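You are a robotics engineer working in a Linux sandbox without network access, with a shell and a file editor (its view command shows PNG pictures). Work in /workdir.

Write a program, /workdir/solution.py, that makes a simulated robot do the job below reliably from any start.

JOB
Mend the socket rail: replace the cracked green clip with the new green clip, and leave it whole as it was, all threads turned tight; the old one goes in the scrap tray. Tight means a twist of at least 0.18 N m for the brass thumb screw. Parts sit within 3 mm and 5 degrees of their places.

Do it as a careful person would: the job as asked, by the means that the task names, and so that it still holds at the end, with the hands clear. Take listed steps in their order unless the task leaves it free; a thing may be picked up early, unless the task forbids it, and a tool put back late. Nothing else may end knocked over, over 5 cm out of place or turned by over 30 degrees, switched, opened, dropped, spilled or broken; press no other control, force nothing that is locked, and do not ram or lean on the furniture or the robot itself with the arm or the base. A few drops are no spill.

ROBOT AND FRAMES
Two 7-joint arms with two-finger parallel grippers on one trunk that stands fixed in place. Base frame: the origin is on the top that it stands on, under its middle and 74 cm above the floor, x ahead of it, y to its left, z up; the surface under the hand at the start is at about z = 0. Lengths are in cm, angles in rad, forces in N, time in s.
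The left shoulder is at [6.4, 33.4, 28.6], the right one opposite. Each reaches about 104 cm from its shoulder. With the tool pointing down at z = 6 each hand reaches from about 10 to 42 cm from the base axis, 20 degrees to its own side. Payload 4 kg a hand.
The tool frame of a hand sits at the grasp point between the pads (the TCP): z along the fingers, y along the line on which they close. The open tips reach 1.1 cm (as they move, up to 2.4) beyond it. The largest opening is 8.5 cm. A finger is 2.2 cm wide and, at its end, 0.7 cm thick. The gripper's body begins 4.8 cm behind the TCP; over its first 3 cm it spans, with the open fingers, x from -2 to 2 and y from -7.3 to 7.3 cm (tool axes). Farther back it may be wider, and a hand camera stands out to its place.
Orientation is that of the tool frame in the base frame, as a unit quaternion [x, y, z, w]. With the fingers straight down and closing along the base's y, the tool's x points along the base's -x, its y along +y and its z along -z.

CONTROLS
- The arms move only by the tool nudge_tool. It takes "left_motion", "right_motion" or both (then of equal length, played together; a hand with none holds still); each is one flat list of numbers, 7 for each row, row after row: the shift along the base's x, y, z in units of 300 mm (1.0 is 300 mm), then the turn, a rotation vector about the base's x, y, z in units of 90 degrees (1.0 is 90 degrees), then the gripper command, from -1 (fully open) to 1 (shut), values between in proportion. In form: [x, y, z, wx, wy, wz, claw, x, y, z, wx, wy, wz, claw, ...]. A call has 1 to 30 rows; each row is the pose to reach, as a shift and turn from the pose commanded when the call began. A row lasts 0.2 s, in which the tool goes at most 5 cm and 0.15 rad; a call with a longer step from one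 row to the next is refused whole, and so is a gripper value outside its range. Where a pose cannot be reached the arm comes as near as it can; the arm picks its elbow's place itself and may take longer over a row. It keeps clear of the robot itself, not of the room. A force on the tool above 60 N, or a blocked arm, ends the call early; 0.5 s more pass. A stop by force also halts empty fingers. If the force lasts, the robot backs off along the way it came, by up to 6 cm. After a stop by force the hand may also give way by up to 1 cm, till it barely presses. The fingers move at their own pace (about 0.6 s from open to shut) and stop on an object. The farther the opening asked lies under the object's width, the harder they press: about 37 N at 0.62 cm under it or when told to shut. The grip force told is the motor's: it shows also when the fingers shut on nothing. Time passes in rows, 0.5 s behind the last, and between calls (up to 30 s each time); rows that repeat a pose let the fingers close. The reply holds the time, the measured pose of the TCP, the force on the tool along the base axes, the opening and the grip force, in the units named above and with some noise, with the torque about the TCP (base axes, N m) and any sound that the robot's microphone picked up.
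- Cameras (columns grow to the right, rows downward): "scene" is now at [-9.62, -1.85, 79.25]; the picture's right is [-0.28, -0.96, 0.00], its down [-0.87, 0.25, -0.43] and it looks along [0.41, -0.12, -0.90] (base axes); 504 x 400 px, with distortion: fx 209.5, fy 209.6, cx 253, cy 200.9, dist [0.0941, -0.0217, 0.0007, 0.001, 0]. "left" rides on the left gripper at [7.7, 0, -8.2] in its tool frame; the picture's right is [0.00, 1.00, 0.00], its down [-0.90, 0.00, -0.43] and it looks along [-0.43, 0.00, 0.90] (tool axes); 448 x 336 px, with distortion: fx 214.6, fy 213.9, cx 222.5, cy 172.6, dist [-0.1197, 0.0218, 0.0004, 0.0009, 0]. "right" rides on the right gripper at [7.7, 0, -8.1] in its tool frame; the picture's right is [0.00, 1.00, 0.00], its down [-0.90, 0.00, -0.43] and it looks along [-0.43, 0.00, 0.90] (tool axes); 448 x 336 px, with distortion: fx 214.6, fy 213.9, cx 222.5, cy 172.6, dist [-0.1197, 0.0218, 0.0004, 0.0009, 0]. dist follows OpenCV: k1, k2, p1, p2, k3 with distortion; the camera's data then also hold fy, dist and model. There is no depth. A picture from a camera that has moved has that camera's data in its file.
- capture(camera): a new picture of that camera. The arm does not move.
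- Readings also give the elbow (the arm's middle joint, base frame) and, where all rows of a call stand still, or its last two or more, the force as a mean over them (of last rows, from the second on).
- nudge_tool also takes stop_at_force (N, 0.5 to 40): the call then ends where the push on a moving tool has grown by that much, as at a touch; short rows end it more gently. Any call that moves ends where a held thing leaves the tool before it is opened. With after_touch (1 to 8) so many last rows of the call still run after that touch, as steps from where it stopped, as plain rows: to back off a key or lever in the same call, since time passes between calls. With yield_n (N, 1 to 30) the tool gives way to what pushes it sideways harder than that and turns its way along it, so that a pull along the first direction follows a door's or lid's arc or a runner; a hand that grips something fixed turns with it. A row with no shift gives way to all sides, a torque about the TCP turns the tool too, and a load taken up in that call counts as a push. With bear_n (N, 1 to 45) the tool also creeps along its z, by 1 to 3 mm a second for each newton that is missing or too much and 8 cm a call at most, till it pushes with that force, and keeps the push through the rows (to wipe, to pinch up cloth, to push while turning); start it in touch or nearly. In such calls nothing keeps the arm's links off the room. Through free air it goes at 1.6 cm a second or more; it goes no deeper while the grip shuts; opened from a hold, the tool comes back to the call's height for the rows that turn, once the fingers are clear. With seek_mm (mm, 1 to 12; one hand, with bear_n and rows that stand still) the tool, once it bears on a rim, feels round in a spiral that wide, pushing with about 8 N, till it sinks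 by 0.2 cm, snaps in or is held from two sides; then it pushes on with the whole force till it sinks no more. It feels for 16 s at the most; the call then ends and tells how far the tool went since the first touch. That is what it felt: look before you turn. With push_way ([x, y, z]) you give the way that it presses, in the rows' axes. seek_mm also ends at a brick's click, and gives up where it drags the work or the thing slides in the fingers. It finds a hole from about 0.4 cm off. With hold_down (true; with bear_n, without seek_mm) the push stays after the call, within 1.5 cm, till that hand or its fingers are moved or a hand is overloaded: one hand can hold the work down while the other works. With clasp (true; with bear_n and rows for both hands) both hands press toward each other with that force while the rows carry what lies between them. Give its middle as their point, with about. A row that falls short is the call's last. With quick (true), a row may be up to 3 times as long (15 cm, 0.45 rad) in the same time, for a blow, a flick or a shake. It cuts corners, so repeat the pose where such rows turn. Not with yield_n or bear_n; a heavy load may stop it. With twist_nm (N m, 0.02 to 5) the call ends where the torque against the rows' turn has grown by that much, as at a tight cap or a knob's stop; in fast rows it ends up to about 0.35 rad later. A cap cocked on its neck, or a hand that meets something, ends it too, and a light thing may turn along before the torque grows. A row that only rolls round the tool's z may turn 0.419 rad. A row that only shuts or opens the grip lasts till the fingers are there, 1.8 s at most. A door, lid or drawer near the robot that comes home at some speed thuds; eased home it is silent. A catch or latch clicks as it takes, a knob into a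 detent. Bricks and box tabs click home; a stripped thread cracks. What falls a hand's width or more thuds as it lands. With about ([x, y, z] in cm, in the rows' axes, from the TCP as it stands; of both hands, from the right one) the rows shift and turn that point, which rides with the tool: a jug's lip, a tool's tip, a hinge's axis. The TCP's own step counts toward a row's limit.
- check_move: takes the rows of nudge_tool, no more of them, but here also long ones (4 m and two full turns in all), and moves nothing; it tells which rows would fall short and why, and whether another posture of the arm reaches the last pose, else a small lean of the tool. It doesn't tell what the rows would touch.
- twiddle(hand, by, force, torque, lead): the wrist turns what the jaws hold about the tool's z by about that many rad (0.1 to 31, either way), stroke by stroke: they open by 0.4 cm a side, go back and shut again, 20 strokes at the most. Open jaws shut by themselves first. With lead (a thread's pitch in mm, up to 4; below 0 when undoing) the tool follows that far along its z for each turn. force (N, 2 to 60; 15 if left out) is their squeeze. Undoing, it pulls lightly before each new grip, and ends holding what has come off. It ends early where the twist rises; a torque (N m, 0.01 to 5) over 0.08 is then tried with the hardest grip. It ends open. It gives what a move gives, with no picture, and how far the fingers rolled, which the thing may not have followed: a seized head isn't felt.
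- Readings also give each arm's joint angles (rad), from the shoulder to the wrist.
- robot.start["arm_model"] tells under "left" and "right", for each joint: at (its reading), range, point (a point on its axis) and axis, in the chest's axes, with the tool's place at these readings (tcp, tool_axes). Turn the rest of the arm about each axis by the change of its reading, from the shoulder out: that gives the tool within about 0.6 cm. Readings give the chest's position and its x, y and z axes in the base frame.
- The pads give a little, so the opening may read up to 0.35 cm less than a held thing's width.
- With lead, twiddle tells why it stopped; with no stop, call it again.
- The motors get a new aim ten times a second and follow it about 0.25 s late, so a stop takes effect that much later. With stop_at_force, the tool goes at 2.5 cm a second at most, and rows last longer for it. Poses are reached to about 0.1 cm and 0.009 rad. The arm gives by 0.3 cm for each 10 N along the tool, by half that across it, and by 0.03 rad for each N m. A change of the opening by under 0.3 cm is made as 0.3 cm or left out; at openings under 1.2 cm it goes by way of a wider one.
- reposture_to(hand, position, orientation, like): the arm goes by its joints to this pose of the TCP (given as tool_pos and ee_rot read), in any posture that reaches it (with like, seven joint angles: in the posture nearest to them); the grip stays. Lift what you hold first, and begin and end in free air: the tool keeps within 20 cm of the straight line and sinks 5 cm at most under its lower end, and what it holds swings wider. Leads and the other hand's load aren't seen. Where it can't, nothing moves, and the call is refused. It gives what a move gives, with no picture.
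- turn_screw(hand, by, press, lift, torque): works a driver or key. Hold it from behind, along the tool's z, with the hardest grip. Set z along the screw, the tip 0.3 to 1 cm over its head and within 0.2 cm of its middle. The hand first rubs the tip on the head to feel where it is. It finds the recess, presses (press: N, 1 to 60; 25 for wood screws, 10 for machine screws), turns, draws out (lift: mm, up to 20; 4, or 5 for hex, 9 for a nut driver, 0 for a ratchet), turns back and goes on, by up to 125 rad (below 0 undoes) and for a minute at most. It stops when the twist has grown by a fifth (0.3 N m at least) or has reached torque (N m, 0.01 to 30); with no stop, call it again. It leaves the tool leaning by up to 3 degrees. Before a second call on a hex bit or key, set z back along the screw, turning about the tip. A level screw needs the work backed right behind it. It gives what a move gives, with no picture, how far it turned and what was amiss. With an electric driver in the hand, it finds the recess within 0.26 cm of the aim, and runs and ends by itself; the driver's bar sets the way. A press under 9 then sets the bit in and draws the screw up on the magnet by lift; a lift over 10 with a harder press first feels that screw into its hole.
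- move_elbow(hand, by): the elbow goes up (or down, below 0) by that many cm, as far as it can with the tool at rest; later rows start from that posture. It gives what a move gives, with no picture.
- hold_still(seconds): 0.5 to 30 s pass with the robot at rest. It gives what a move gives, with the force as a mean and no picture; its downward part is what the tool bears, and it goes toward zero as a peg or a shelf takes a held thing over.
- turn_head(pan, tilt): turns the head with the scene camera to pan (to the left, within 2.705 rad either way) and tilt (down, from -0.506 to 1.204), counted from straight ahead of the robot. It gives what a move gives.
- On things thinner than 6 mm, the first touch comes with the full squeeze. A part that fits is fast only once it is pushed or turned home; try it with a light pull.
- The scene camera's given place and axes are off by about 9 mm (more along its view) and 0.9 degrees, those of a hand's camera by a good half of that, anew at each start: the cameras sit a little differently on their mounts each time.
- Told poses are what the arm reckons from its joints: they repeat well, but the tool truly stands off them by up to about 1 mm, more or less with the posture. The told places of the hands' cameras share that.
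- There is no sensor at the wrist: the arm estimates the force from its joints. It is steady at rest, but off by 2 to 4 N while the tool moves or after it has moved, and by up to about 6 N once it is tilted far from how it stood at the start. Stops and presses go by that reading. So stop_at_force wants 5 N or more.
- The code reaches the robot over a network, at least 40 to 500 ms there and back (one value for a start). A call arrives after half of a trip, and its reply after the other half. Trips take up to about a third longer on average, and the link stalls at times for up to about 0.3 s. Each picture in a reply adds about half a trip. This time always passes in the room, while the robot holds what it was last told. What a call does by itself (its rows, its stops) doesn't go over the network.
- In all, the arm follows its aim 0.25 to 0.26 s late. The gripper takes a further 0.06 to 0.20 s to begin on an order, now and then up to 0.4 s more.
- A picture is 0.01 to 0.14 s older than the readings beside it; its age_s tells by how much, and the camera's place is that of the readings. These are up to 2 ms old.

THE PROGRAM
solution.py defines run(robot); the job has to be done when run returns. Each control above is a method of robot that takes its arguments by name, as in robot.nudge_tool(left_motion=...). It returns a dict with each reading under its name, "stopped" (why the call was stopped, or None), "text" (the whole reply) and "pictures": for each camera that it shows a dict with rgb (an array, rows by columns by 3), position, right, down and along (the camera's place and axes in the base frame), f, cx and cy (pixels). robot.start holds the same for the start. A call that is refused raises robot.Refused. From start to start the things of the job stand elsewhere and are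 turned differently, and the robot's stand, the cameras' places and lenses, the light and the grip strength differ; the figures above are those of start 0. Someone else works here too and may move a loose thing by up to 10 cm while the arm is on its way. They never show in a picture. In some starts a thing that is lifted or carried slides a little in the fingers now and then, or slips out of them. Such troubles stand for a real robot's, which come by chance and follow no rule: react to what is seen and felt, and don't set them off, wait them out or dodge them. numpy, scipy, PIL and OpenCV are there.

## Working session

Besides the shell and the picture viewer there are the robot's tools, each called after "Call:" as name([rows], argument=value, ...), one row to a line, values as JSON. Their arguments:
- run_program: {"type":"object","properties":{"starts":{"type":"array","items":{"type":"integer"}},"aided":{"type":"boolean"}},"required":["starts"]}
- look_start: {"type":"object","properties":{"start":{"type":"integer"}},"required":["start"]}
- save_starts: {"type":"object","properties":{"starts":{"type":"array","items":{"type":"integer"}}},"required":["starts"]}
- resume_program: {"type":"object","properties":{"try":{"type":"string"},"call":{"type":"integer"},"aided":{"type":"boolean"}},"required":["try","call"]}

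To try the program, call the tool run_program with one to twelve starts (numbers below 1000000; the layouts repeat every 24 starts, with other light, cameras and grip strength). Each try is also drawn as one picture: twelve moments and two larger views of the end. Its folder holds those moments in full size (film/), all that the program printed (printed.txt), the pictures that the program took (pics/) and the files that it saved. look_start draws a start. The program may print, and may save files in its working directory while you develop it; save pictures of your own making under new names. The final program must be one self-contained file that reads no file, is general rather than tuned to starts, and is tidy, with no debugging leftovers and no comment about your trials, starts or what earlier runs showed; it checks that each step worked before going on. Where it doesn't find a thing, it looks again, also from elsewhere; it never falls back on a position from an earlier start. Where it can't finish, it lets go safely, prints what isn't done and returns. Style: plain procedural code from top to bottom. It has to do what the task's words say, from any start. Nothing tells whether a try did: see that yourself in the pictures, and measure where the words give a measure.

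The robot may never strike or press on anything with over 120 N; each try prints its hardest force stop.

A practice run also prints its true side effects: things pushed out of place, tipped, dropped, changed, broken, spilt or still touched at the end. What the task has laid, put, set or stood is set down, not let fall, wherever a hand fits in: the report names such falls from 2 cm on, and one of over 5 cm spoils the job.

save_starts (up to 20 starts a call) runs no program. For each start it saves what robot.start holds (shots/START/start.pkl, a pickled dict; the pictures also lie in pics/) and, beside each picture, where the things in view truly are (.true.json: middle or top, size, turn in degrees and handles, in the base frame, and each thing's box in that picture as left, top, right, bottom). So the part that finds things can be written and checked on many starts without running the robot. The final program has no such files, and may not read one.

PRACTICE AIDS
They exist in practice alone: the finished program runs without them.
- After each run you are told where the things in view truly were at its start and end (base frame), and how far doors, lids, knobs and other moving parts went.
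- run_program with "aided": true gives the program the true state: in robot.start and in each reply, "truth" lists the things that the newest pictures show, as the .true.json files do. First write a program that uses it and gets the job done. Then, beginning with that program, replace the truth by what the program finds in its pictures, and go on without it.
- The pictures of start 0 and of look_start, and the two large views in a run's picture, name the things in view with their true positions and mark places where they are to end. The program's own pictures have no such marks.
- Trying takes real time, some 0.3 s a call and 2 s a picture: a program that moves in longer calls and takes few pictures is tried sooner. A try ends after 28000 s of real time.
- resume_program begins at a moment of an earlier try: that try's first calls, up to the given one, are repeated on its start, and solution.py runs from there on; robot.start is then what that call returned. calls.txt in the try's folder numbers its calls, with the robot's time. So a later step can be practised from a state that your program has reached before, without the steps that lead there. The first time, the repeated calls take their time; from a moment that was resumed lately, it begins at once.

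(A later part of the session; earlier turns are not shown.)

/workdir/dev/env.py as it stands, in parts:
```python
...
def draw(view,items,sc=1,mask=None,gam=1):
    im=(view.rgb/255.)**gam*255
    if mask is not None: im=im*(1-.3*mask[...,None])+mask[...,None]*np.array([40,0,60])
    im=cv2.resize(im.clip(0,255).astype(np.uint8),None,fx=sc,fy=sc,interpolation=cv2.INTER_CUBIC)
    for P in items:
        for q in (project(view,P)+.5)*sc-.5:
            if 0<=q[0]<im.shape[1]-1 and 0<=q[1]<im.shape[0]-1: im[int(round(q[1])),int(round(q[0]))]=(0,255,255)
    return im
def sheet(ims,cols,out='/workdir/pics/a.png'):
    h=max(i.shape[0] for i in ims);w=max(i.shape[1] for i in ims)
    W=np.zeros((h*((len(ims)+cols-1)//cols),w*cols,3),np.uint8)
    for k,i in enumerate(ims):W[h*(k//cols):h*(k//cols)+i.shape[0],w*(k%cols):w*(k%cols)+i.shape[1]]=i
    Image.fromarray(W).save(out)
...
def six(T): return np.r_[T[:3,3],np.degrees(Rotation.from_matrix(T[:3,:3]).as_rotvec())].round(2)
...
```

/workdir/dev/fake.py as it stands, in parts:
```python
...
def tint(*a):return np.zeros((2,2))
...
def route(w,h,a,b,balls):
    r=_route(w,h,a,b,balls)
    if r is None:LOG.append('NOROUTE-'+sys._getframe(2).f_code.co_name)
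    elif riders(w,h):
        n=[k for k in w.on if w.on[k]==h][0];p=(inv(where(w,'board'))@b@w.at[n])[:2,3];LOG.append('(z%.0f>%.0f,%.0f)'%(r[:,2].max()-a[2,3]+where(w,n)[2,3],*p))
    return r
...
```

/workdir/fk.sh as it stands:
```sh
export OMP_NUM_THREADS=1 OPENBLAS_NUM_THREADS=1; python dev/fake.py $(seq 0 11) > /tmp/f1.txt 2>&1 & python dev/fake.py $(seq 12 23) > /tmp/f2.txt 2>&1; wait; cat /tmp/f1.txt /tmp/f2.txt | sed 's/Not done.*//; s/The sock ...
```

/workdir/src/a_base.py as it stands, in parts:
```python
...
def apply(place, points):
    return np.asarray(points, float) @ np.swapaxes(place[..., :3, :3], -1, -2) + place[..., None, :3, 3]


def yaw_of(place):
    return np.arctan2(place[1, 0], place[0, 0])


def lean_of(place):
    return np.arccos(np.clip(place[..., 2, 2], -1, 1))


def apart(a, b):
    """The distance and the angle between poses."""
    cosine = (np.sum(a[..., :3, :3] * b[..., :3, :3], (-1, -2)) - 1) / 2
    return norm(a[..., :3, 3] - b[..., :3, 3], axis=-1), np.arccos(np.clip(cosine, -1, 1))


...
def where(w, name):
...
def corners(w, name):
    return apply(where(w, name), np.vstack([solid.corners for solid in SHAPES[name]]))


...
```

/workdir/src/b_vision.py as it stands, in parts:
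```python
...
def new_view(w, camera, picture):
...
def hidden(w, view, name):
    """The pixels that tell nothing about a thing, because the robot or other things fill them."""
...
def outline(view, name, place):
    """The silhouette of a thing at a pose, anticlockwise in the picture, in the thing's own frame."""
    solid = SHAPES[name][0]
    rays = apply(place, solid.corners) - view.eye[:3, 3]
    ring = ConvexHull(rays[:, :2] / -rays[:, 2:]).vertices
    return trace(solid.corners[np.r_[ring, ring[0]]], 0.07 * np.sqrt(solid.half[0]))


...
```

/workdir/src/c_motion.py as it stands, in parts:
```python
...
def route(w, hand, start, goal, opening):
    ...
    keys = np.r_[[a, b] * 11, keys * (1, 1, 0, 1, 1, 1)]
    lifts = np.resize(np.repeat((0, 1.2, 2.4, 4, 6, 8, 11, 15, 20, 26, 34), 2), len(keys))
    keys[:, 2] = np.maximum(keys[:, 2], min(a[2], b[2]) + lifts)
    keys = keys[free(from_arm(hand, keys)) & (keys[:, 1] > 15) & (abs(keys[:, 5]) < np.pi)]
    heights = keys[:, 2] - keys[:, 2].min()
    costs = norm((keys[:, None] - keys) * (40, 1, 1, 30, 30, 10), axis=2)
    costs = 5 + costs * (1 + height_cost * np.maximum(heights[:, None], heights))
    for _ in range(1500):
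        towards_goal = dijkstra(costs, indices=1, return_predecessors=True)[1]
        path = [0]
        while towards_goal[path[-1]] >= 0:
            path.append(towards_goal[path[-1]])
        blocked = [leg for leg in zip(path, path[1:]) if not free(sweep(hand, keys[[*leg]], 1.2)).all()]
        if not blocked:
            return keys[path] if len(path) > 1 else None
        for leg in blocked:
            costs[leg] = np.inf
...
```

```bash
cd /workdir && sed -i 's/dijkstra(costs, indices=1/dijkstra(costs.T.copy(), indices=1/' src/c_motion.py && timeout 300 bash fk.sh | sed 's/NOROUTE-/NR/g'
```

```text
0 	    (z11>15,9) sto:L0/0 (z4>15,9) blu:L0/0 ora:L0/0 cra:L0/0 (z12>6,9) new:L0/0 (z5>6,9) (z5>6,9) gre:L0/0 (z6>6,9) (z13>35,11) cra:L0/34 (z7>35,11) (z10>10,0) new:L0/0 (z5>10,0) new:L0/0 ora:L0/0 blu:L0/0 (z10>13,-0) sto:L0/0 (z4>13,0) scr:L0/0 sim 348 cpu 8
1 	    (z11>18,9) sto:R180/0 (z4>18,9) blu:R180/0 ora:R180/0 cra:R180/0 (z35>6,9) new:L0/0 (z5>6,9) (z5>6,9) gre:L0/11 (z6>6,9) (z33>33,-7) cra:R0/0 (z4>33,-7) (z10>10,-0) new:R0/0 (z5>10,-0) new:R0/0 ora:R0/0 blu:R0/0 (z10>13,-0) sto:R0/0 (z4>13,-0) scr:R0/0 sim 346 cpu 4
2 	    (z11>18,-9) sto:R0/0 (z4>18,-9) blu:R0/0 ora:R0/0 cra:R180/17 (z34>-0,-9) new:L0/0 (z3>0,-9) (z5>0,-9) gre:L0/11 (z6>-0,-9) (z34>31,-9) cra:R0/0 (z5>31,-9) (z35>10,0) new:L0/9 (z5>10,-0) new:L0/17 ora:L0/17 blu:R0/0 (z10>13,0) sto:R0/0 (z4>13,-0) scr:R0/0 sim 363 cpu 6
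3 	    (z11>18,-9) sto:L180/0 (z4>18,-9) blu:L180/0 ora:L180/0 cra:L180/0 (z9>3,-9) new:L180/0 (z2>3,-9) (z5>3,-9) gre:L180/0 (z6>3,-9) (z33>24,-20) cra:R180/0 (z4>24,-20) (z10>10,0) new:R180/0 (z5>10,0) new:R180/17 ora:R-180/9 blu:R-180/9 (z10>13,0) sto:R180/0 (z4>13,0) scr:R180/0 sim 329 cpu 3
4 	    NRvisit (z11>12,-9) sto:L0/0 (z4>12,-9) blu:L0/0 ora:L0/0 cra:L0/0 (z12>6,9) new:L0/0 (z5>6,9) (z5>6,9) gre:L0/0 (z6>6,9) (z37>46,-4) cra:R-180/17 (z9>46,-4) (z35>10,0) new:L0/0 (z5>10,0) new:L0/0 ora:L0/0 blu:L0/0 (z10>13,0) sto:L0/0 (z4>13,0) scr:L0/0 sim 349 cpu 11
5 	    (z11>18,9) sto:R180/0 (z4>18,9) blu:R180/0 ora:R180/0 cra:R180/0 (z37>9,9) new:L180/-17 (z7>9,9) (z5>9,9) gre:L135/0 (z6>9,9) (z11>39,-3) cra:L180/0 (z5>39,-3) (z9>10,-0) new:L0/0 (z3>10,-0) new:R180/0 ora:R180/0 blu:R180/0 (z10>13,0) sto:R180/0 (z4>13,0) scr:R180/0 sim 385 cpu 11
6 	    (z11>18,9) sto:R0/0 (z4>18,9) blu:R0/0 ora:R180/17 cra:L0/9 (z11>6,9) new:L0/0 (z3>6,9) (z5>6,9) gre:L0/11 (z6>6,9) (z33>34,-5) cra:R0/0 (z4>34,-5) (z10>10,-0) new:R0/0 (z5>10,-0) new:L0/9 ora:L0/17 blu:L0/26 (z10>13,-0) sto:L0/17 (z4>13,0) scr:R30/0 sim 378 cpu 6
7 	    (z11>18,-9) sto:R0/0 (z4>18,-9) blu:R0/0 ora:R0/0 cra:R0/0 (z33>-0,9) new:L0/0 (z2>-0,9) (z5>-0,9) gre:L0/11 (z6>-0,9) (z33>21,-25) cra:R0/0 (z4>21,-25) (z10>10,0) new:R0/0 (z5>10,0) new:R0/0 ora:R0/0 blu:R0/0 (z10>13,-0) sto:R0/0 (z4>13,0) scr:R0/0 sim 347 cpu 4
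8 	    (z11>18,-9) sto:R180/0 (z4>18,-9) blu:R180/9 ora:R180/17 cra:R180/26 (z31>3,-9) new:L180/-34 (z1>3,-9) (z31>3,-9) NRapproach (z31>3,-9) NRapproach (z31>3,-9) gre:R180/23 (z6>3,-9) (z11>53,-14) cra:R180/17 (z5>53,-14) (z10>10,0) new:R180/0 (z5>10,0) new:R180/17 ora:R180/17 blu:R180
9 	    (z11>9,-9) sto:L180/0 (z4>9,-9) blu:L180/0 ora:L180/0 cra:L180/0 (z8>0,-9) new:L180/0 (z1>0,-9) (z5>0,-9) gre:L135/0 (z6>0,-9) (z35>31,-9) cra:R180/0 (z7>31,-9) (z35>10,0) new:L180/0 (z5>10,0) new:L180/0 ora:L180/0 blu:L180/0 (z10>13,0) sto:L180/0 (z4>13,0) scr:L180/0 sim 332 cpu 4
10 	    (z11>18,9) sto:R0/0 (z4>18,9) blu:R0/0 ora:R0/0 cra:L0/9 (z9>6,9) new:L180/0 (z2>6,9) (z5>6,9) gre:L-45/11 (z6>6,9) (z33>29,-15) cra:R0/0 (z4>29,-15) (z10>10,0) new:R0/0 (z5>10,0) new:R180/9 ora:R180/0 blu:R180/0 (z10>13,-0) sto:R180/0 (z4>13,0) scr:R120/0 sim 371 cpu 5
11 	    (z11>18,9) sto:R0/0 (z4>18,9) blu:R0/0 ora:R0/0 cra:R0/0 (z33>6,-9) new:L-90/17 (z2>6,-9) (z5>6,-9) gre:L-135/0 (z6>6,-9) (z34>32,-1) cra:R0/0 (z5>32,-1) (z35>10,-0) new:L0/0 (z5>10,-0) new:L0/0 ora:L0/9 blu:L0/9 (z10>13,-0) sto:L0/9 (z4>13,-0) scr:L0/0 sim 350 cpu 5
12 	    (z11>18,9) sto:R180/0 (z4>18,9) blu:R180/17 ora:L0/17 cra:L0/9 (z9>6,-9) new:L0/0 (z2>6,-9) (z5>6,-9) gre:L0/11 (z6>6,-9) (z33>33,13) cra:R0/0 (z4>33,13) (z35>10,-0) new:L0/9 (z5>10,-0) new:L0/9 ora:L0/17 blu:L0/26 (z10>13,-0) sto:L0/26 (z4>13,-0) scr:R60/0 sim 358 cpu 3
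13 	    (z31>15,-9) sto:R180/0 (z4>15,-9) blu:R180/0 ora:R180/0 cra:R180/9 (z8>6,-9) new:R180/17 (z1>6,-9) (z5>6,-9) gre:R180/0 (z6>6,-9) (z13>29,-8) cra:R180/0 (z7>29,-8) (z10>10,-0) new:R180/0 (z5>10,-0) new:R180/9 ora:R180/0 blu:R180/0 (z10>13,-0) sto:R180/0 (z4>13,-0) scr:R180/0 sim 330 cpu 4
14 	    (z11>18,9) sto:L0/0 (z4>18,9) blu:L0/0 ora:R180/0 cra:R180/0 (z37>6,9) new:L180/0 (z7>6,9) (z5>6,9) gre:L180/0 (z6>6,9) (z11>34,4) cra:L180/0 (z5>34,4) (z10>10,0) new:L0/0 (z5>10,0) new:R180/0 ora:R180/0 blu:R180/0 (z10>13,0) sto:R180/0 (z4>13,0) scr:R180/0 sim 387 cpu 10
15 	    (z11>18,9) sto:L0/0 (z4>18,9) blu:L0/0 ora:L0/0 cra:R180/0 (z8>6,-9) new:R180/0 (z1>6,-9) (z5>6,-9) gre:R180/0 (z6>6,-9) (z33>30,-4) cra:L0/0 (z4>30,-4) (z10>10,0) new:L180/0 (z5>10,-0) new:L180/0 ora:L180/0 blu:L180/0 (z10>13,0) sto:L180/0 (z4>13,0) scr:L120/0 sim 356 cpu 6
16 	    (z11>30,9) sto:L180/0 (z4>30,9) blu:L180/0 ora:L180/0 cra:L180/0 (z8>0,-9) new:L180/0 (z1>0,-9) (z5>0,-9) gre:L135/0 (z6>-0,-9) (z35>29,-8) cra:R180/0 (z7>29,-8) (z35>10,-0) new:L180/0 (z5>10,-0) new:L180/0 ora:L180/0 blu:L180/0 (z10>13,0) sto:L180/0 (z4>13,-0) scr:L180/0 sim 334 cpu 4
17 	    (z11>18,-9) sto:R0/0 (z4>18,-9) blu:R0/0 ora:L0/9 cra:L0/0 (z9>6,9) new:L0/0 (z2>6,9) (z5>6,9) gre:L0/0 (z6>6,9) (z33>27,-23) cra:R0/0 (z4>27,-23) (z10>10,0) new:R0/0 (z5>10,0) new:L0/0 ora:L0/9 blu:L0/17 (z34>13,0) sto:R0/0 (z4>13,0) scr:R0/0 sim 363 cpu 5
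18 	    (z11>18,9) sto:R180/0 (z4>18,9) blu:R180/0 ora:R180/0 cra:R180/0 (z35>6,9) new:L0/9 (z5>6,9) (z5>6,9) gre:L-45/11 (z6>6,9) (z10>38,9) cra:L180/9 (z4>38,9) (z35>10,0) new:R180/0 (z5>10,0) new:R180/0 ora:R180/0 blu:R180/0 (z10>13,0) sto:R180/0 (z4>13,0) scr:R180/0 sim 392 cpu 10
19 	    (z11>18,9) sto:R0/0 (z4>18,9) blu:R0/-26 ora:R0/-26 cra:R0/-26 (z33>9,9) new:L0/0 (z2>9,9) (z5>9,9) gre:L-45/11 (z6>9,9) (z34>35,0) cra:R0/0 (z5>35,0) (z9>10,-0) new:R0/0 (z3>10,0) new:R0/-26 ora:R0/-26 blu:R0/-17 (z10>13,-0) sto:R0/0 (z4>13,0) scr:R0/0 sim 356 cpu 6
20 	    (z11>18,9) sto:R0/0 (z4>18,9) blu:R0/-17 ora:R0/-17 NRapproach cra:L0/17 (z11>6,9) new:L180/0 (z3>6,9) (z5>6,9) gre:L-45/11 (z6>6,9) (z34>33,-1) cra:R0/0 (z5>33,-1) (z10>10,0) new:R0/0 (z5>10,0) new:L0/9 ora:L0/17 blu:R0/-17 (z10>13,0) sto:R0/0 (z4>13,0) scr:R0/0 sim 376 cpu 9
21 	    (z11>18,9) sto:R0/0 (z4>18,9) blu:R0/-17 ora:L0/9 cra:L0/0 (z9>6,9) new:L-90/0 (z2>6,9) (z5>6,9) gre:L-135/0 (z6>6,9) (z33>34,-11) cra:R0/0 (z4>34,-11) (z10>10,0) new:R0/0 (z5>10,-0) new:L0/0 ora:L0/9 blu:L0/17 (z10>13,-0) sto:L0/9 (z4>13,-0) scr:R30/0 sim 385 cpu 5
22 	    (z11>18,-9) sto:R0/0 (z4>18,-9) blu:R0/0 ora:L0/9 cra:L0/9 (z11>6,9) new:L180/-9 (z3>6,9) (z5>6,9) gre:L-45/11 (z6>6,9) (z34>27,-20) cra:R0/0 (z5>27,-20) (z10>10,-0) new:R0/0 (z5>10,-0) new:L0/9 ora:L0/17 blu:L0/17 (z34>13,-0) sto:R0/0 (z4>13,-0) scr:R0/0 sim 377 cpu 7
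23 	    (z11>18,-9) sto:R0/0 (z4>18,-9) blu:R0/0 ora:R0/0 cra:R0/0 (z14>9,9) new:R180/-34 (z7>9,9) (z5>9,9) gre:R135/0 (z6>9,9) (z11>35,-5) cra:R180/0 (z5>35,-5) (z9>10,-0) new:R0/0 (z3>10,-0) new:R0/0 ora:R0/0 blu:R0/0 (z10>13,0) sto:R0/0 (z4>13,0) scr:R0/0 sim 352 cpu 10
```

```bash
cd /workdir && sed -i "s/elif riders(w,h):/elif riders(w,h) and sys._getframe(1).f_code.co_name=='travel':/" dev/fake.py && cat > src/z_dev.py <<'E'


# ================= DEV HOOKS (logging only) =================
import pickle, os, sys, traceback, time
_LOG = open('log.txt', 'w', buffering=1); _N = [0]; _T = {}; _W = [None]
_TN = {'board': 'socket rail board', 'cracked': 'cracked green clip', 'new': 'green clip', 'stop': 'end stop', 'screw': 'brass thumb screw',
       **{c: c + ' clip' for c in ('red', 'white', 'yellow', 'orange', 'blue')}, **{c + ' socket': c + '-banded socket' for c in SOCKETS}}
def _log(*a):
    print('%6.1f' % (_W[0].told['t'] if _W[0] else 0), *a, file=_LOG)
def _r(v, n=2):
    return np.round(np.asarray(v, float), n).tolist()
def _err(w, name):
    if name not in w.on: return ''
    P = where(w, name); rel = inv(where(w, 'board')) @ P if 'board' in w.on and name != 'board' else P
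    s = 'at %s y%.1f' % (_r(rel[:3, 3]), np.degrees(yaw_of(rel))) + (' lean%.0f' % np.degrees(lean_of(P)) if lean_of(P) > .01 else '')
    t = _T.get(_TN.get(name))
    if t:
        c = corners(w, name); m = P[:3, 3] + P[:3, 2] * max(x.corners[:, 2].max() for x in SHAPES[name]) / 2
        s += ' ERR %s dz %.2f dyaw %.1f tilt %s' % (_r(m[:2] - t['centre'][:2]), c[:, 2].min() - t['foot_top_z'][0], (np.degrees(yaw_of(P)) - t['yaw'] + 90) % 180 - 90, t['tilt'])
    return s
def _swing(told, h):
    T = where(SimpleNamespace(told=told), h); a = T[:3, 3] - WRIST * T[:3, 2] - SHOULDER[h]; a /= norm(a)
    e = np.array(told[h + '_elbow']) - SHOULDER[h]; s = np.cross([0, 0, 1], a); s /= norm(s)
    return np.degrees(np.arctan2(e @ s, e @ np.cross(a, s)))
class _Spy:
    def __init__(s, r): s.r = r; s.start = r.start; s.Refused = r.Refused; s.n = 0
    def __getattr__(s, k):
        def call(**a):
            out = getattr(s.r, k)(**a); s.n += 1
            if k == 'capture':
                t = out.get('truth') or []
                _T.clear(); _T.update({x['name']: x for x in (t.get('things', t) if isinstance(t, dict) else t)})
                s.pic = out['pictures'][a['camera']]
                return out
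            h = a.get('hand') or ('left' if 'left_motion' in a else 'right')
            extra = [x for x in out['text'].split('\n') if not x.startswith(('left_', 'right_', 't:', 'chest', 'head', 'truth', 'left joints allow', 'right joints allow'))]
            who = [f.name for f in traceback.extract_stack()[-7:-1] if f.name not in ('follow', 'wrapped', 'glide')][-2:]
            if h + '_tool_pos' in out:
                print('%6.1f' % out['t'], '   #%d' % s.n, k[:5], h[0], '/'.join(who), _r(out[h + '_tool_pos']), 'f', _r(out[h + '_ft_force'], 1), 'w', out[h + '_gripper_width'], out[h + '_grip_force'],
                  'sw%.0f' % _swing(out, h), ('STOP ' + out['stopped']) if out['stopped'] else '', ('!! ' + str(extra)) if extra else '', file=_LOG)
            return out
        return call
def _wrap(name, before=None, after=None):
    f = globals().get(name)
    if f is None: return
    def wrapped(w, *a, **k):
        _W[0] = w
        if before: before(w, *a, **k)
        r = f(w, *a, **k)
        if after: after(r, w, *a, **k)
        return r
    globals()[name] = wrapped
def _state(w):
    d = {k: v for k, v in vars(w).items() if k != 'robot'}; d['told'] = {k: v for k, v in w.told.items() if k != 'pictures'}
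    return d
def _cap(r, w, camera):
    _N[0] += 1; os.makedirs('v', exist_ok=True)
    pickle.dump(dict(w=_state(w), pic=dict(w.robot.pic), camera=camera, truth=dict(_T), call=w.robot.n), open('v/%03d.pkl' % _N[0], 'wb'))
_wrap('capture', None, _cap)
_SUP = []
_wrap('fit', None, lambda r, w, *a, **k: _SUP.append(round(float(r[1]), 2)))
_wrap('see', lambda *a, **k: _SUP.clear(), lambda r, w, view, name, *a, **k: _log('  see v%d' % _N[0], view.camera[0], name, 'ok' if r else 'MISS', _SUP, _err(w, name)))
_wrap('calibrate', None, lambda r, w, hand, *a: _log('calibrate', hand, r, _r(w.trim[hand][:3, 3]), _r(np.degrees(Rotation.from_matrix(w.trim[hand][:3, :3]).as_rotvec()))))
_wrap('route', None, lambda r, w, hand, *a: r is None and _log('NOROUTE', hand))
_wrap('follow', None, lambda r, w, hand, tools, *a, **k: (not r or apart(where(w, hand), tools[-1])[0] > .15) and _log('SHORT' if not r else 'off', _r(apart(where(w, hand), tools[-1]), 3)))
_wrap('approach', None, lambda r, w, name, *a, **k: _log('approach', name, r and (r[0], round(np.degrees(yaw_of(r[1]))), round(np.degrees(np.arcsin(r[1][2, 0]))))))
for _n in ('search', 'carry', 'slide'):
    _wrap(_n, lambda w, name, *a, _n=_n, **k: _log(_n.upper(), name))
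def _step(title, f):
    def g(w):
        _W[0] = w; _log('STEP', title, 'call', w.robot.n); pickle.dump(_state(w), open('state%d.pkl' % w.robot.n, 'wb')); f(w)
    return title, g
STEPS = [_step(*s) for s in STEPS]
_run = run
def run(robot):
    try: _run(_Spy(robot))
    except Exception: print(traceback.format_exc()[-900:])
E
cat > mk.sh <<'E'
cat src/[a-z]_*.py > solution.py; [ -n "$1" ] && echo "$1" >> solution.py; python -m py_compile solution.py
E
bash mk.sh 'STEPS=STEPS[:1]'
```

```text
(no output)
```

Call:
run_program(starts=[0,8,12,15], aided=true)

```text
start 0: the program ran to its end; ended at 50 s after 24 calls; force stops 0; side effects: none; picture: runs/009_start0/film.png
truly, at the start (base frame, cm): socket rail board middle [19.7, -17.6, 1.9], turned -72.0 degrees; red clip middle [14.6, -2.3, 3.6], turned -72.0 degrees; red-banded socket middle [14.6, -2.3, 5.6], turned -72.0 degrees; white clip middle [15.8, -5.9, 3.6], turned -72.0 degrees; white-banded socket middle [15.8, -5.9, 5.6], turned -72.0 degrees; yellow clip middle [17.0, -9.5, 3.6], turned -72.0 degrees; yellow-banded socket middle [17.0, -9.5, 5.6], turned -72.0 degrees; green clip middle [-3.0, -17.8, 1.4], turned -61.0 degrees; green-banded socket middle [18.2, -13.2, 5.6], turned -72.0 degrees; orange clip middle [19.4, -16.8, 3.6], turned -72.0 degrees; orange-banded socket middle [19.4, -16.8, 5.6], turned -72.0 degrees; blue clip middle [20.6, -20.4, 3.6], turned -72.0 degrees; blue-banded socket middle [20.6, -20.4, 5.6], turned -72.0 degrees; end stop middle [22.0, -24.6, 3.0], turned -72.0 degrees; brass thumb screw middle [22.3, -25.7, 3.8], turned -72.0 degrees; cracked green clip middle [18.2, -13.2, 3.6], turned -72.0 degrees
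truly, at the end (base frame, cm): socket rail board middle [19.7, -17.6, 1.9], turned -72.0 degrees; red clip middle [14.6, -2.3, 3.6], turned -72.0 degrees; red-banded socket middle [14.6, -2.3, 5.6], turned -72.0 degrees; white clip middle [15.8, -5.9, 3.6], turned -72.0 degrees; white-banded socket middle [15.8, -5.9, 5.6], turned -72.0 degrees; yellow clip middle [17.0, -9.5, 3.6], turned -72.0 degrees; yellow-banded socket middle [17.0, -9.5, 5.6], turned -72.0 degrees; green clip middle [-3.0, -17.8, 1.4], turned -61.0 degrees; green-banded socket middle [18.2, -13.2, 5.6], turned -72.0 degrees; orange clip middle [19.4, -16.8, 3.6], turned -72.0 degrees; orange-banded socket middle [19.4, -16.8, 5.6], turned -72.0 degrees; blue clip middle [20.6, -20.4, 3.6], turned -72.0 degrees; blue-banded socket middle [20.6, -20.4, 5.6], turned -72.0 degrees; end stop middle [22.0, -24.6, 3.0], turned -72.0 degrees; brass thumb screw middle [22.3, -25.7, 3.8], turned -72.0 degrees; cracked green clip middle [18.2, -13.2, 3.6], turned -72.0 degrees
The socket rail is mended.

start 8: the program ran to its end; ended at 100 s after 58 calls; force stops 0; side effects: none; picture: runs/009_start8/film.png
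truly, at the start (base frame, cm): socket rail board middle [30.0, 39.8, 1.9], turned -90.0 degrees; red clip middle [30.2, 55.9, 3.6], turned -90.0 degrees; red-banded socket middle [30.2, 55.9, 5.6], turned -90.0 degrees; white clip middle [30.1, 52.1, 3.6], turned -90.0 degrees; white-banded socket middle [30.1, 52.1, 5.6], turned -90.0 degrees; yellow clip middle [30.1, 48.3, 3.6], turned -90.0 degrees; yellow-banded socket middle [30.1, 48.3, 5.6], turned -90.0 degrees; green clip middle [5.9, 43.8, 1.4], turned -110.0 degrees; green-banded socket middle [30.1, 44.4, 5.6], turned -90.0 degrees; orange clip middle [30.0, 40.6, 3.6], turned -90.0 degrees; orange-banded socket middle [30.0, 40.6, 5.6], turned -90.0 degrees; blue clip middle [30.0, 36.8, 3.6], turned -90.0 degrees; blue-banded socket middle [30.0, 36.8, 5.6], turned -90.0 degrees; end stop middle [30.0, 32.4, 3.0], turned -90.0 degrees; brass thumb screw middle [29.9, 31.3, 3.8], turned -90.0 degrees; cracked green clip middle [30.1, 44.4, 3.6], turned -90.0 degrees
truly, at the end (base frame, cm): socket rail board middle [30.0, 39.8, 1.9], turned -90.0 degrees; red clip middle [30.2, 55.9, 3.6], turned -90.0 degrees; red-banded socket middle [30.2, 55.9, 5.6], turned -90.0 degrees; white clip middle [30.1, 52.1, 3.6], turned -90.0 degrees; white-banded socket middle [30.1, 52.1, 5.6], turned -90.0 degrees; yellow clip middle [30.1, 48.3, 3.6], turned -90.0 degrees; yellow-banded socket middle [30.1, 48.3, 5.6], turned -90.0 degrees; green clip middle [5.9, 43.8, 1.4], turned -110.0 degrees; green-banded socket middle [30.1, 44.4, 5.6], turned -90.0 degrees; orange clip middle [30.0, 40.6, 3.6], turned -90.0 degrees; orange-banded socket middle [30.0, 40.6, 5.6], turned -90.0 degrees; blue clip middle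 [30.0, 36.8, 3.6], turned -90.0 degrees; blue-banded socket middle [30.0, 36.8, 5.6], turned -90.0 degrees; end stop middle [30.0, 32.4, 3.0], turned -90.0 degrees; brass thumb screw middle [29.9, 31.3, 3.8], turned -90.0 degrees; cracked green clip middle [30.1, 44.4, 3.6], turned -90.0 degrees
Stopped because the scrap tray is nowhere to be seen. Not done: find the things

start 12: the program ran to its end; ended at 76 s after 35 calls; force stops 0; side effects: none; picture: runs/009_start12/film.png
truly, at the start (base frame, cm): socket rail board middle [27.7, -26.8, 1.9], turned -76.0 degrees; red clip middle [23.8, -11.2, 3.6], turned -76.0 degrees; red-banded socket middle [23.8, -11.2, 5.6], turned -76.0 degrees; white clip middle [24.7, -14.8, 3.6], turned -76.0 degrees; white-banded socket middle [24.7, -14.8, 5.6], turned -76.0 degrees; yellow clip middle [25.6, -18.5, 3.6], turned -76.0 degrees; yellow-banded socket middle [25.6, -18.5, 5.6], turned -76.0 degrees; green clip middle [6.4, -9.0, 1.4], turned -67.0 degrees; green-banded socket middle [26.6, -22.2, 5.6], turned -76.0 degrees; orange clip middle [27.5, -25.9, 3.6], turned -76.0 degrees; orange-banded socket middle [27.5, -25.9, 5.6], turned -76.0 degrees; blue clip middle [28.5, -29.6, 3.6], turned -76.0 degrees; blue-banded socket middle [28.5, -29.6, 5.6], turned -76.0 degrees; end stop middle [29.6, -33.9, 3.0], turned -76.0 degrees; brass thumb screw middle [29.8, -35.0, 3.8], turned -76.0 degrees; cracked green clip middle [26.6, -22.2, 3.6], turned -76.0 degrees
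truly, at the end (base frame, cm): socket rail board middle [27.7, -26.8, 1.9], turned -76.0 degrees; red clip middle [23.8, -11.2, 3.6], turned -76.0 degrees; red-banded socket middle [23.8, -11.2, 5.6], turned -76.0 degrees; white clip middle [24.7, -14.8, 3.6], turned -76.0 degrees; white-banded socket middle [24.7, -14.8, 5.6], turned -76.0 degrees; yellow clip middle [25.6, -18.5, 3.6], turned -76.0 degrees; yellow-banded socket middle [25.6, -18.5, 5.6], turned -76.0 degrees; green clip middle [6.4, -9.0, 1.4], turned -67.0 degrees; green-banded socket middle [26.6, -22.2, 5.6], turned -76.0 degrees; orange clip middle [27.5, -25.9, 3.6], turned -76.0 degrees; orange-banded socket middle [27.5, -25.9, 5.6], turned -76.0 degrees; blue clip middle [28.5, -29.6, 3.6], turned -76.0 degrees; blue-banded socket middle [28.5, -29.6, 5.6], turned -76.0 degrees; end stop middle [29.6, -33.9, 3.0], turned -76.0 degrees; brass thumb screw middle [29.8, -35.0, 3.8], turned -76.0 degrees; cracked green clip middle [26.6, -22.2, 3.6], turned -76.0 degrees
The socket rail is mended.

start 15: the program ran to its end; ended at 48 s after 23 calls; force stops 0; side effects: none; picture: runs/009_start15/film.png
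truly, at the start (base frame, cm): socket rail board middle [23.3, 12.4, 1.9], turned -98.0 degrees; red clip middle [25.5, 28.4, 3.6], turned -98.0 degrees; red-banded socket middle [25.5, 28.4, 5.6], turned -98.0 degrees; white clip middle [25.0, 24.6, 3.6], turned -98.0 degrees; white-banded socket middle [25.0, 24.6, 5.6], turned -98.0 degrees; yellow clip middle [24.5, 20.8, 3.6], turned -98.0 degrees; yellow-banded socket middle [24.5, 20.8, 5.6], turned -98.0 degrees; green clip middle [8.5, 10.0, 1.4], turned -85.0 degrees; green-banded socket middle [23.9, 17.1, 5.6], turned -98.0 degrees; orange clip middle [23.4, 13.3, 3.6], turned -98.0 degrees; orange-banded socket middle [23.4, 13.3, 5.6], turned -98.0 degrees; blue clip middle [22.9, 9.5, 3.6], turned -98.0 degrees; blue-banded socket middle [22.9, 9.5, 5.6], turned -98.0 degrees; end stop middle [22.2, 5.1, 3.0], turned -98.0 degrees; brass thumb screw middle [22.1, 4.0, 3.8], turned -98.0 degrees; cracked green clip middle [23.9, 17.1, 3.6], turned -98.0 degrees
truly, at the end (base frame, cm): socket rail board middle [23.3, 12.4, 1.9], turned -98.0 degrees; red clip middle [25.5, 28.4, 3.6], turned -98.0 degrees; red-banded socket middle [25.5, 28.4, 5.6], turned -98.0 degrees; white clip middle [25.0, 24.6, 3.6], turned -98.0 degrees; white-banded socket middle [25.0, 24.6, 5.6], turned -98.0 degrees; yellow clip middle [24.5, 20.8, 3.6], turned -98.0 degrees; yellow-banded socket middle [24.5, 20.8, 5.6], turned -98.0 degrees; green clip middle [8.5, 10.0, 1.4], turned -85.0 degrees; green-banded socket middle [23.9, 17.1, 5.6], turned -98.0 degrees; orange clip middle [23.4, 13.3, 3.6], turned -98.0 degrees; orange-banded socket middle [23.4, 13.3, 5.6], turned -98.0 degrees; blue clip middle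 [22.9, 9.5, 3.6], turned -98.0 degrees; blue-banded socket middle [22.9, 9.5, 5.6], turned -98.0 degrees; end stop middle [22.2, 5.1, 3.0], turned -98.0 degrees; brass thumb screw middle [22.1, 4.0, 3.8], turned -98.0 degrees; cracked green clip middle [23.9, 17.1, 3.6], turned -98.0 degrees
The socket rail is mended.
```

```bash
cd /workdir; cat runs/009_start0/log.txt | cut -c1-170; for s in 8 12 15; do echo == $s; grep -v '   #' runs/009_start$s/log.txt | cut -c1-170; grep '!!\|STOP' runs/009_start$s/log.txt | cut -c1-330;  grep -o 'sw-\?[0-9]*' runs/009_start$s/log.txt | tr '\n' ' '; done
```

```text
   0.0 STEP find the things call 0
   1.1    #1 nudge l g/survey [45.36, -7.72, 35.35] f [0.0, 0.0, 0.0] w 8.51 0.1 sw1  
   2.8    #2 nudge r g/survey [47.55, -59.78, 34.02] f [-0.4, 1.6, 1.5] w 8.51 0.0 sw13  
   2.8   see v1 s leaflet ok [0.56] at [-2.53, 20.23, 0.0] y26.2
   2.8   see v1 s tray ok [0.74] at [35.36, 11.1, 0.0] y28.1
   2.8   see v1 s new ok [1.0, 0.98] at [-6.98, -21.89, 0.0] y12.4 ERR [-1.83, 0.26] dz 0.00 dyaw 1.0 tilt 0
   8.2    #4 nudge r <genexpr>/travel [8.1, -62.96, 34.02] f [1.9, -0.1, -0.5] w 8.51 0.0 sw-3  
  13.2    #5 nudge l visit/travel [31.84, -15.4, 23.29] f [0.2, -0.1, -0.2] w 8.51 0.0 sw-15  
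  15.7    #6 nudge l visit/travel [27.81, -17.62, 19.62] f [-0.3, 1.0, -0.3] w 8.51 0.1 sw-20  
  15.7 calibrate left True [0.56, -0.09, -0.88] [0.12, -0.21, 0.1]
  19.5    #8 nudge l <genexpr>/travel [27.93, 12.54, 33.96] f [0.1, 1.5, 0.0] w 8.51 0.1 sw3  
  24.4    #9 nudge r visit/travel [31.26, -20.14, 19.79] f [0.0, -1.7, 0.4] w 8.51 0.1 sw-10  
  26.4    #10 nudge r visit/travel [26.49, -12.93, 19.55] f [-0.9, -1.3, 0.5] w 8.51 0.1 sw-15  
  26.4 calibrate right True [0.29, 0.41, -1.34] [0.54, 0.02, 0.58]
  26.4 SEARCH board
  28.6    #12 nudge r visit/travel [26.45, -12.73, 19.54] f [-1.6, -1.0, 0.0] w 8.51 0.0 sw-15  
  28.6   see v4 r board ok [0.96] at [19.61, -17.54, 0.0] y-71.8 ERR [-0.09, 0.06] dz 0.00 dyaw 0.2 tilt 0
  30.8    #14 nudge r visit/travel [27.1, -13.23, 17.8] f [-2.2, -1.5, 2.8] w 8.51 0.0 sw-15  
  30.8   see v5 r board ok [0.97] at [19.59, -17.51, 0.0] y-71.8 ERR [-0.11, 0.09] dz 0.00 dyaw 0.2 tilt 0
  30.8 SEARCH tray
  34.9    #16 nudge r visit/travel [36.89, -45.19, 21.41] f [0.8, 0.5, 1.6] w 8.51 0.0 sw-1  
  34.9   see v6 r tray ok [0.63, 0.66] at [35.44, 11.61, 0.0] y26.5
  37.2    #18 nudge r visit/travel [37.78, -45.32, 19.4] f [-1.7, 0.6, 1.6] w 8.51 0.1 sw-1  
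  37.2   see v7 r tray ok [0.6, 0.6] at [35.44, 11.61, 0.0] y26.7
  37.2 SEARCH new
  42.7    #20 nudge r visit/travel [22.23, -14.58, 20.54] f [0.6, -0.6, 1.6] w 8.51 0.0 sw0  
  46.8    #21 nudge r visit/travel [0.97, -15.2, 21.4] f [-1.5, 1.0, 1.1] w 8.51 0.0 sw6  
  46.8   see v8 r new ok [1.0] at [-6.56, -21.57, 0.0] y11.3 ERR [0.05, -0.21] dz 0.00 dyaw 0.4 tilt 0
  49.7    #23 nudge r visit/travel [-1.49, -15.45, 13.62] f [-0.8, -0.6, 1.6] w 8.51 0.1 sw-19  
  49.7   see v9 r new ok [1.0] at [-6.61, -21.52, 0.0] y11.0 ERR [0.09, -0.14] dz 0.00 dyaw 0.2 tilt 0
== 8
   0.0 STEP find the things call 0
   3.1   see v1 s leaflet ok [0.84] at [29.54, 10.37, 0.0] y-7.0
   3.1   see v1 s tray MISS [0.34] 
   3.1   see v1 s new MISS [] 
  12.2 calibrate right True [0.24, -0.07, 0.53] [0.56, -0.31, -0.21]
  21.3 calibrate left True [0.16, -0.25, 0.16] [-0.04, -0.25, -0.1]
  21.3 SEARCH board
  23.2   see v4 l board ok [0.86] at [30.43, 40.08, 0.0] y-90.3 ERR [0.43, 0.28] dz 0.00 dyaw -0.3 tilt 0
  25.5   see v5 l board ok [0.93] at [30.39, 39.63, 0.0] y-90.4 ERR [0.39, -0.17] dz 0.00 dyaw -0.4 tilt 0
  25.5 SEARCH tray
  29.6   see v6 l tray MISS [] 
  29.6   see v7 s tray MISS [] 
  34.8   see v8 l tray MISS [] 
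  34.8   see v9 s tray MISS [] 
  38.6   see v10 l tray MISS [] 
  38.6   see v11 s tray MISS [0.3] 
  42.4   see v12 l tray MISS [] 
  42.4   see v13 s tray MISS [0.27] 
  46.1   see v14 l tray MISS [] 
  46.1   see v15 s tray MISS [0.31] 
  55.6   see v16 l tray MISS [] 
  55.6   see v17 s tray MISS [0.18] 
  59.5   see v18 l tray MISS [] 
  59.5   see v19 s tray MISS [] 
  67.4   see v20 l tray MISS [] 
  67.4   see v21 s tray MISS [] 
  72.7   see v22 l tray MISS [] 
  72.7   see v23 s tray MISS [] 
  77.5   see v24 l tray MISS [] 
  77.5   see v25 s tray MISS [] 
  82.0   see v26 l tray MISS [] 
  82.0   see v27 s tray MISS [0.28] 
  86.8   see v28 l tray MISS [] 
  86.8   see v29 s tray MISS [] 
  91.4   see v30 l tray MISS [] 
  91.4   see v31 s tray MISS [] 
  99.3   see v32 l tray MISS [] 
  99.3   see v33 s tray MISS [0.5] 
sw-11 sw-3 sw3 sw-3 sw-5 sw3 sw3 sw3 sw-1 sw3 sw-0 sw-1 sw-3 sw3 sw2 sw8 sw1 sw-0 sw11 sw-6 sw0 sw7 sw3 sw12 sw14 == 12
   0.0 STEP find the things call 0
   2.6   see v1 s leaflet ok [0.55] at [-9.06, 21.22, 0.0] y28.8
   2.6   see v1 s tray MISS [] 
   2.6   see v1 s new ok [1.0, 0.99] at [-22.7, -16.8, 0.0] y7.8 ERR [-0.43, -0.85] dz 0.00 dyaw -0.5 tilt 0
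  16.4 calibrate left True [0.25, 0.16, -0.91] [0.61, -0.29, -0.31]
  24.9 calibrate right True [0.39, -0.22, -1.43] [0.1, 0.41, 0.37]
  24.9 SEARCH board
  27.1   see v4 r board ok [0.98] at [27.72, -26.9, 0.0] y-75.8 ERR [0.02, -0.1] dz 0.00 dyaw 0.2 tilt 0
  29.2   see v5 r board ok [0.99] at [27.74, -26.89, 0.0] y-75.8 ERR [0.04, -0.09] dz 0.00 dyaw 0.2 tilt 0
  29.2 SEARCH tray
  37.0   see v6 r tray MISS [] 
  37.0   see v7 s tray MISS [] 
  42.4   see v8 r tray MISS [] 
  42.4   see v9 s tray ok [0.99] at [33.79, 13.48, 0.0] y29.8
  46.5   see v10 r tray MISS [0.35, 0.52] at [33.79, 13.48, 0.0] y29.8
  51.4   see v11 r tray MISS [0.0] at [33.79, 13.48, 0.0] y29.8
  51.4   see v12 s tray ok [0.98] at [33.75, 13.44, 0.0] y30.0
  56.5   see v13 r tray ok [0.37, 0.65] at [31.9, 13.26, 0.0] y32.4
  56.5 SEARCH new
  64.3   see v14 r new ok [1.0] at [-22.56, -16.24, 0.0] y8.9 ERR [0.05, -0.01] dz 0.00 dyaw 0.1 tilt 0
  75.7   see v15 l new ok [0.98] at [-22.35, -16.24, 0.0] y8.6 ERR [0.1, -0.22] dz 0.00 dyaw -0.1 tilt 0
sw5 sw22 sw-13 sw-9 sw-16 sw2 sw20 sw20 sw20 sw39 sw54 sw62 sw65 sw50 sw64 sw45 sw48 sw4 sw5 sw3 == 15
   0.0 STEP find the things call 0
   3.0   see v1 s leaflet ok [0.84] at [10.47, 18.71, 0.0] y13.8
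   3.0   see v1 s tray ok [0.7] at [29.77, -3.59, 0.0] y84.7
   3.0   see v1 s new ok [1.0, 0.91] at [4.53, -14.36, 0.0] y13.4 ERR [0.92, -0.69] dz 0.00 dyaw 0.8 tilt 0
  11.8 calibrate right True [0.01, -0.21, 0.33] [0.36, 0.5, 0.14]
  30.5 calibrate left True [-0.58, -0.75, -0.53] [0.53, 0.47, 0.3]
  30.5 SEARCH board
  32.8   see v4 l board ok [1.0] at [23.33, 12.16, 0.0] y-98.3 ERR [0.03, -0.24] dz 0.00 dyaw -0.3 tilt 0
  34.9   see v5 l board ok [1.0] at [23.27, 12.14, 0.0] y-98.3 ERR [-0.03, -0.26] dz 0.00 dyaw -0.3 tilt 0
  34.9 SEARCH tray
  38.9   see v6 l tray ok [0.78] at [30.0, -3.24, 0.0] y84.8
  41.0   see v7 l tray ok [0.81] at [29.98, -3.26, 0.0] y84.8
  41.0 SEARCH new
  44.1   see v8 l new ok [1.0] at [4.63, -14.3, 0.0] y13.5 ERR [-0.05, -0.37] dz 0.00 dyaw 0.1 tilt 0
  47.2   see v9 l new ok [1.0] at [4.49, -14.36, 0.0] y13.6 ERR [-0.09, -0.22] dz 0.00 dyaw 0.2 tilt 0
sw-19 sw-2 sw3 sw-2 sw12 sw-12 sw1 sw7 sw8 sw8 sw12 sw13 sw-3 sw8 
```

```bash
cd /workdir && cat >> dev/env.py <<'E'
def load(run,n):
    run=run if run.startswith('/') else '/workdir/runs/'+run.replace('_','_start') if 'start' not in run else '/workdir/runs/'+run
    d=pickle.load(open(f'{run}/v/{int(n):03d}.pkl','rb'));w=SimpleNamespace(**d['w']);v=new_view(w,d['camera'],d['pic']);v.truth=d['truth'];v.pic=d['pic'];return w,v
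E
cat > dev/show.py <<'E'
# show.py run:n[:name] ...   picture with believed outlines (+ tint of name)
exec(open('/workdir/dev/env.py').read())
ims=[];sc=float(__import__('os').environ.get('SC',1))
for a in sys.argv[1:]:
    p=a.split(':')
    for n in p[1].split(','):
        w,v=load(p[0],n);name=p[2] if len(p)>2 else None
        items=[]
        if name and name in w.on:
            P=where(w,name);Q,s=fit(w,v,name,P);print(a,n,'support',round(s,2),six(inv(P)@Q));items=[apply(Q,outline(v,name,Q)[:,0])]
        ims.append(draw(v,items,sc,hidden(w,v,name) if name else None))
        if name: ims.append(cv2.resize(np.dstack([tint(v,COLOUR_OF[name])*255]*3).astype(np.uint8),None,fx=sc,fy=sc))
sheet(ims,min(len(ims),int(4/sc)))
E
python dev/show.py 009_8:1,33:tray 009_12:10,11,13:tray 009_0:7:tray 009_8:4,5:board
```

```text
009_12:10,11,13:tray 10 support 0.35 [-0.64  0.82  0.    0.    0.    1.2 ]
009_12:10,11,13:tray 11 support 0.0 [0. 0. 0. 0. 0. 0.]
009_12:10,11,13:tray 13 support 0.37 [-0.    0.88  0.    0.    0.    0.99]
009_0:7:tray 7 support 0.6 [-0.   -0.    0.    0.    0.    0.16]
009_8:4,5:board 4 support 0.86 [1.44 0.86 0.   0.   0.   0.83]
009_8:4,5:board 5 support 0.93 [ 0.45 -0.05  0.    0.    0.   -0.09]
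```

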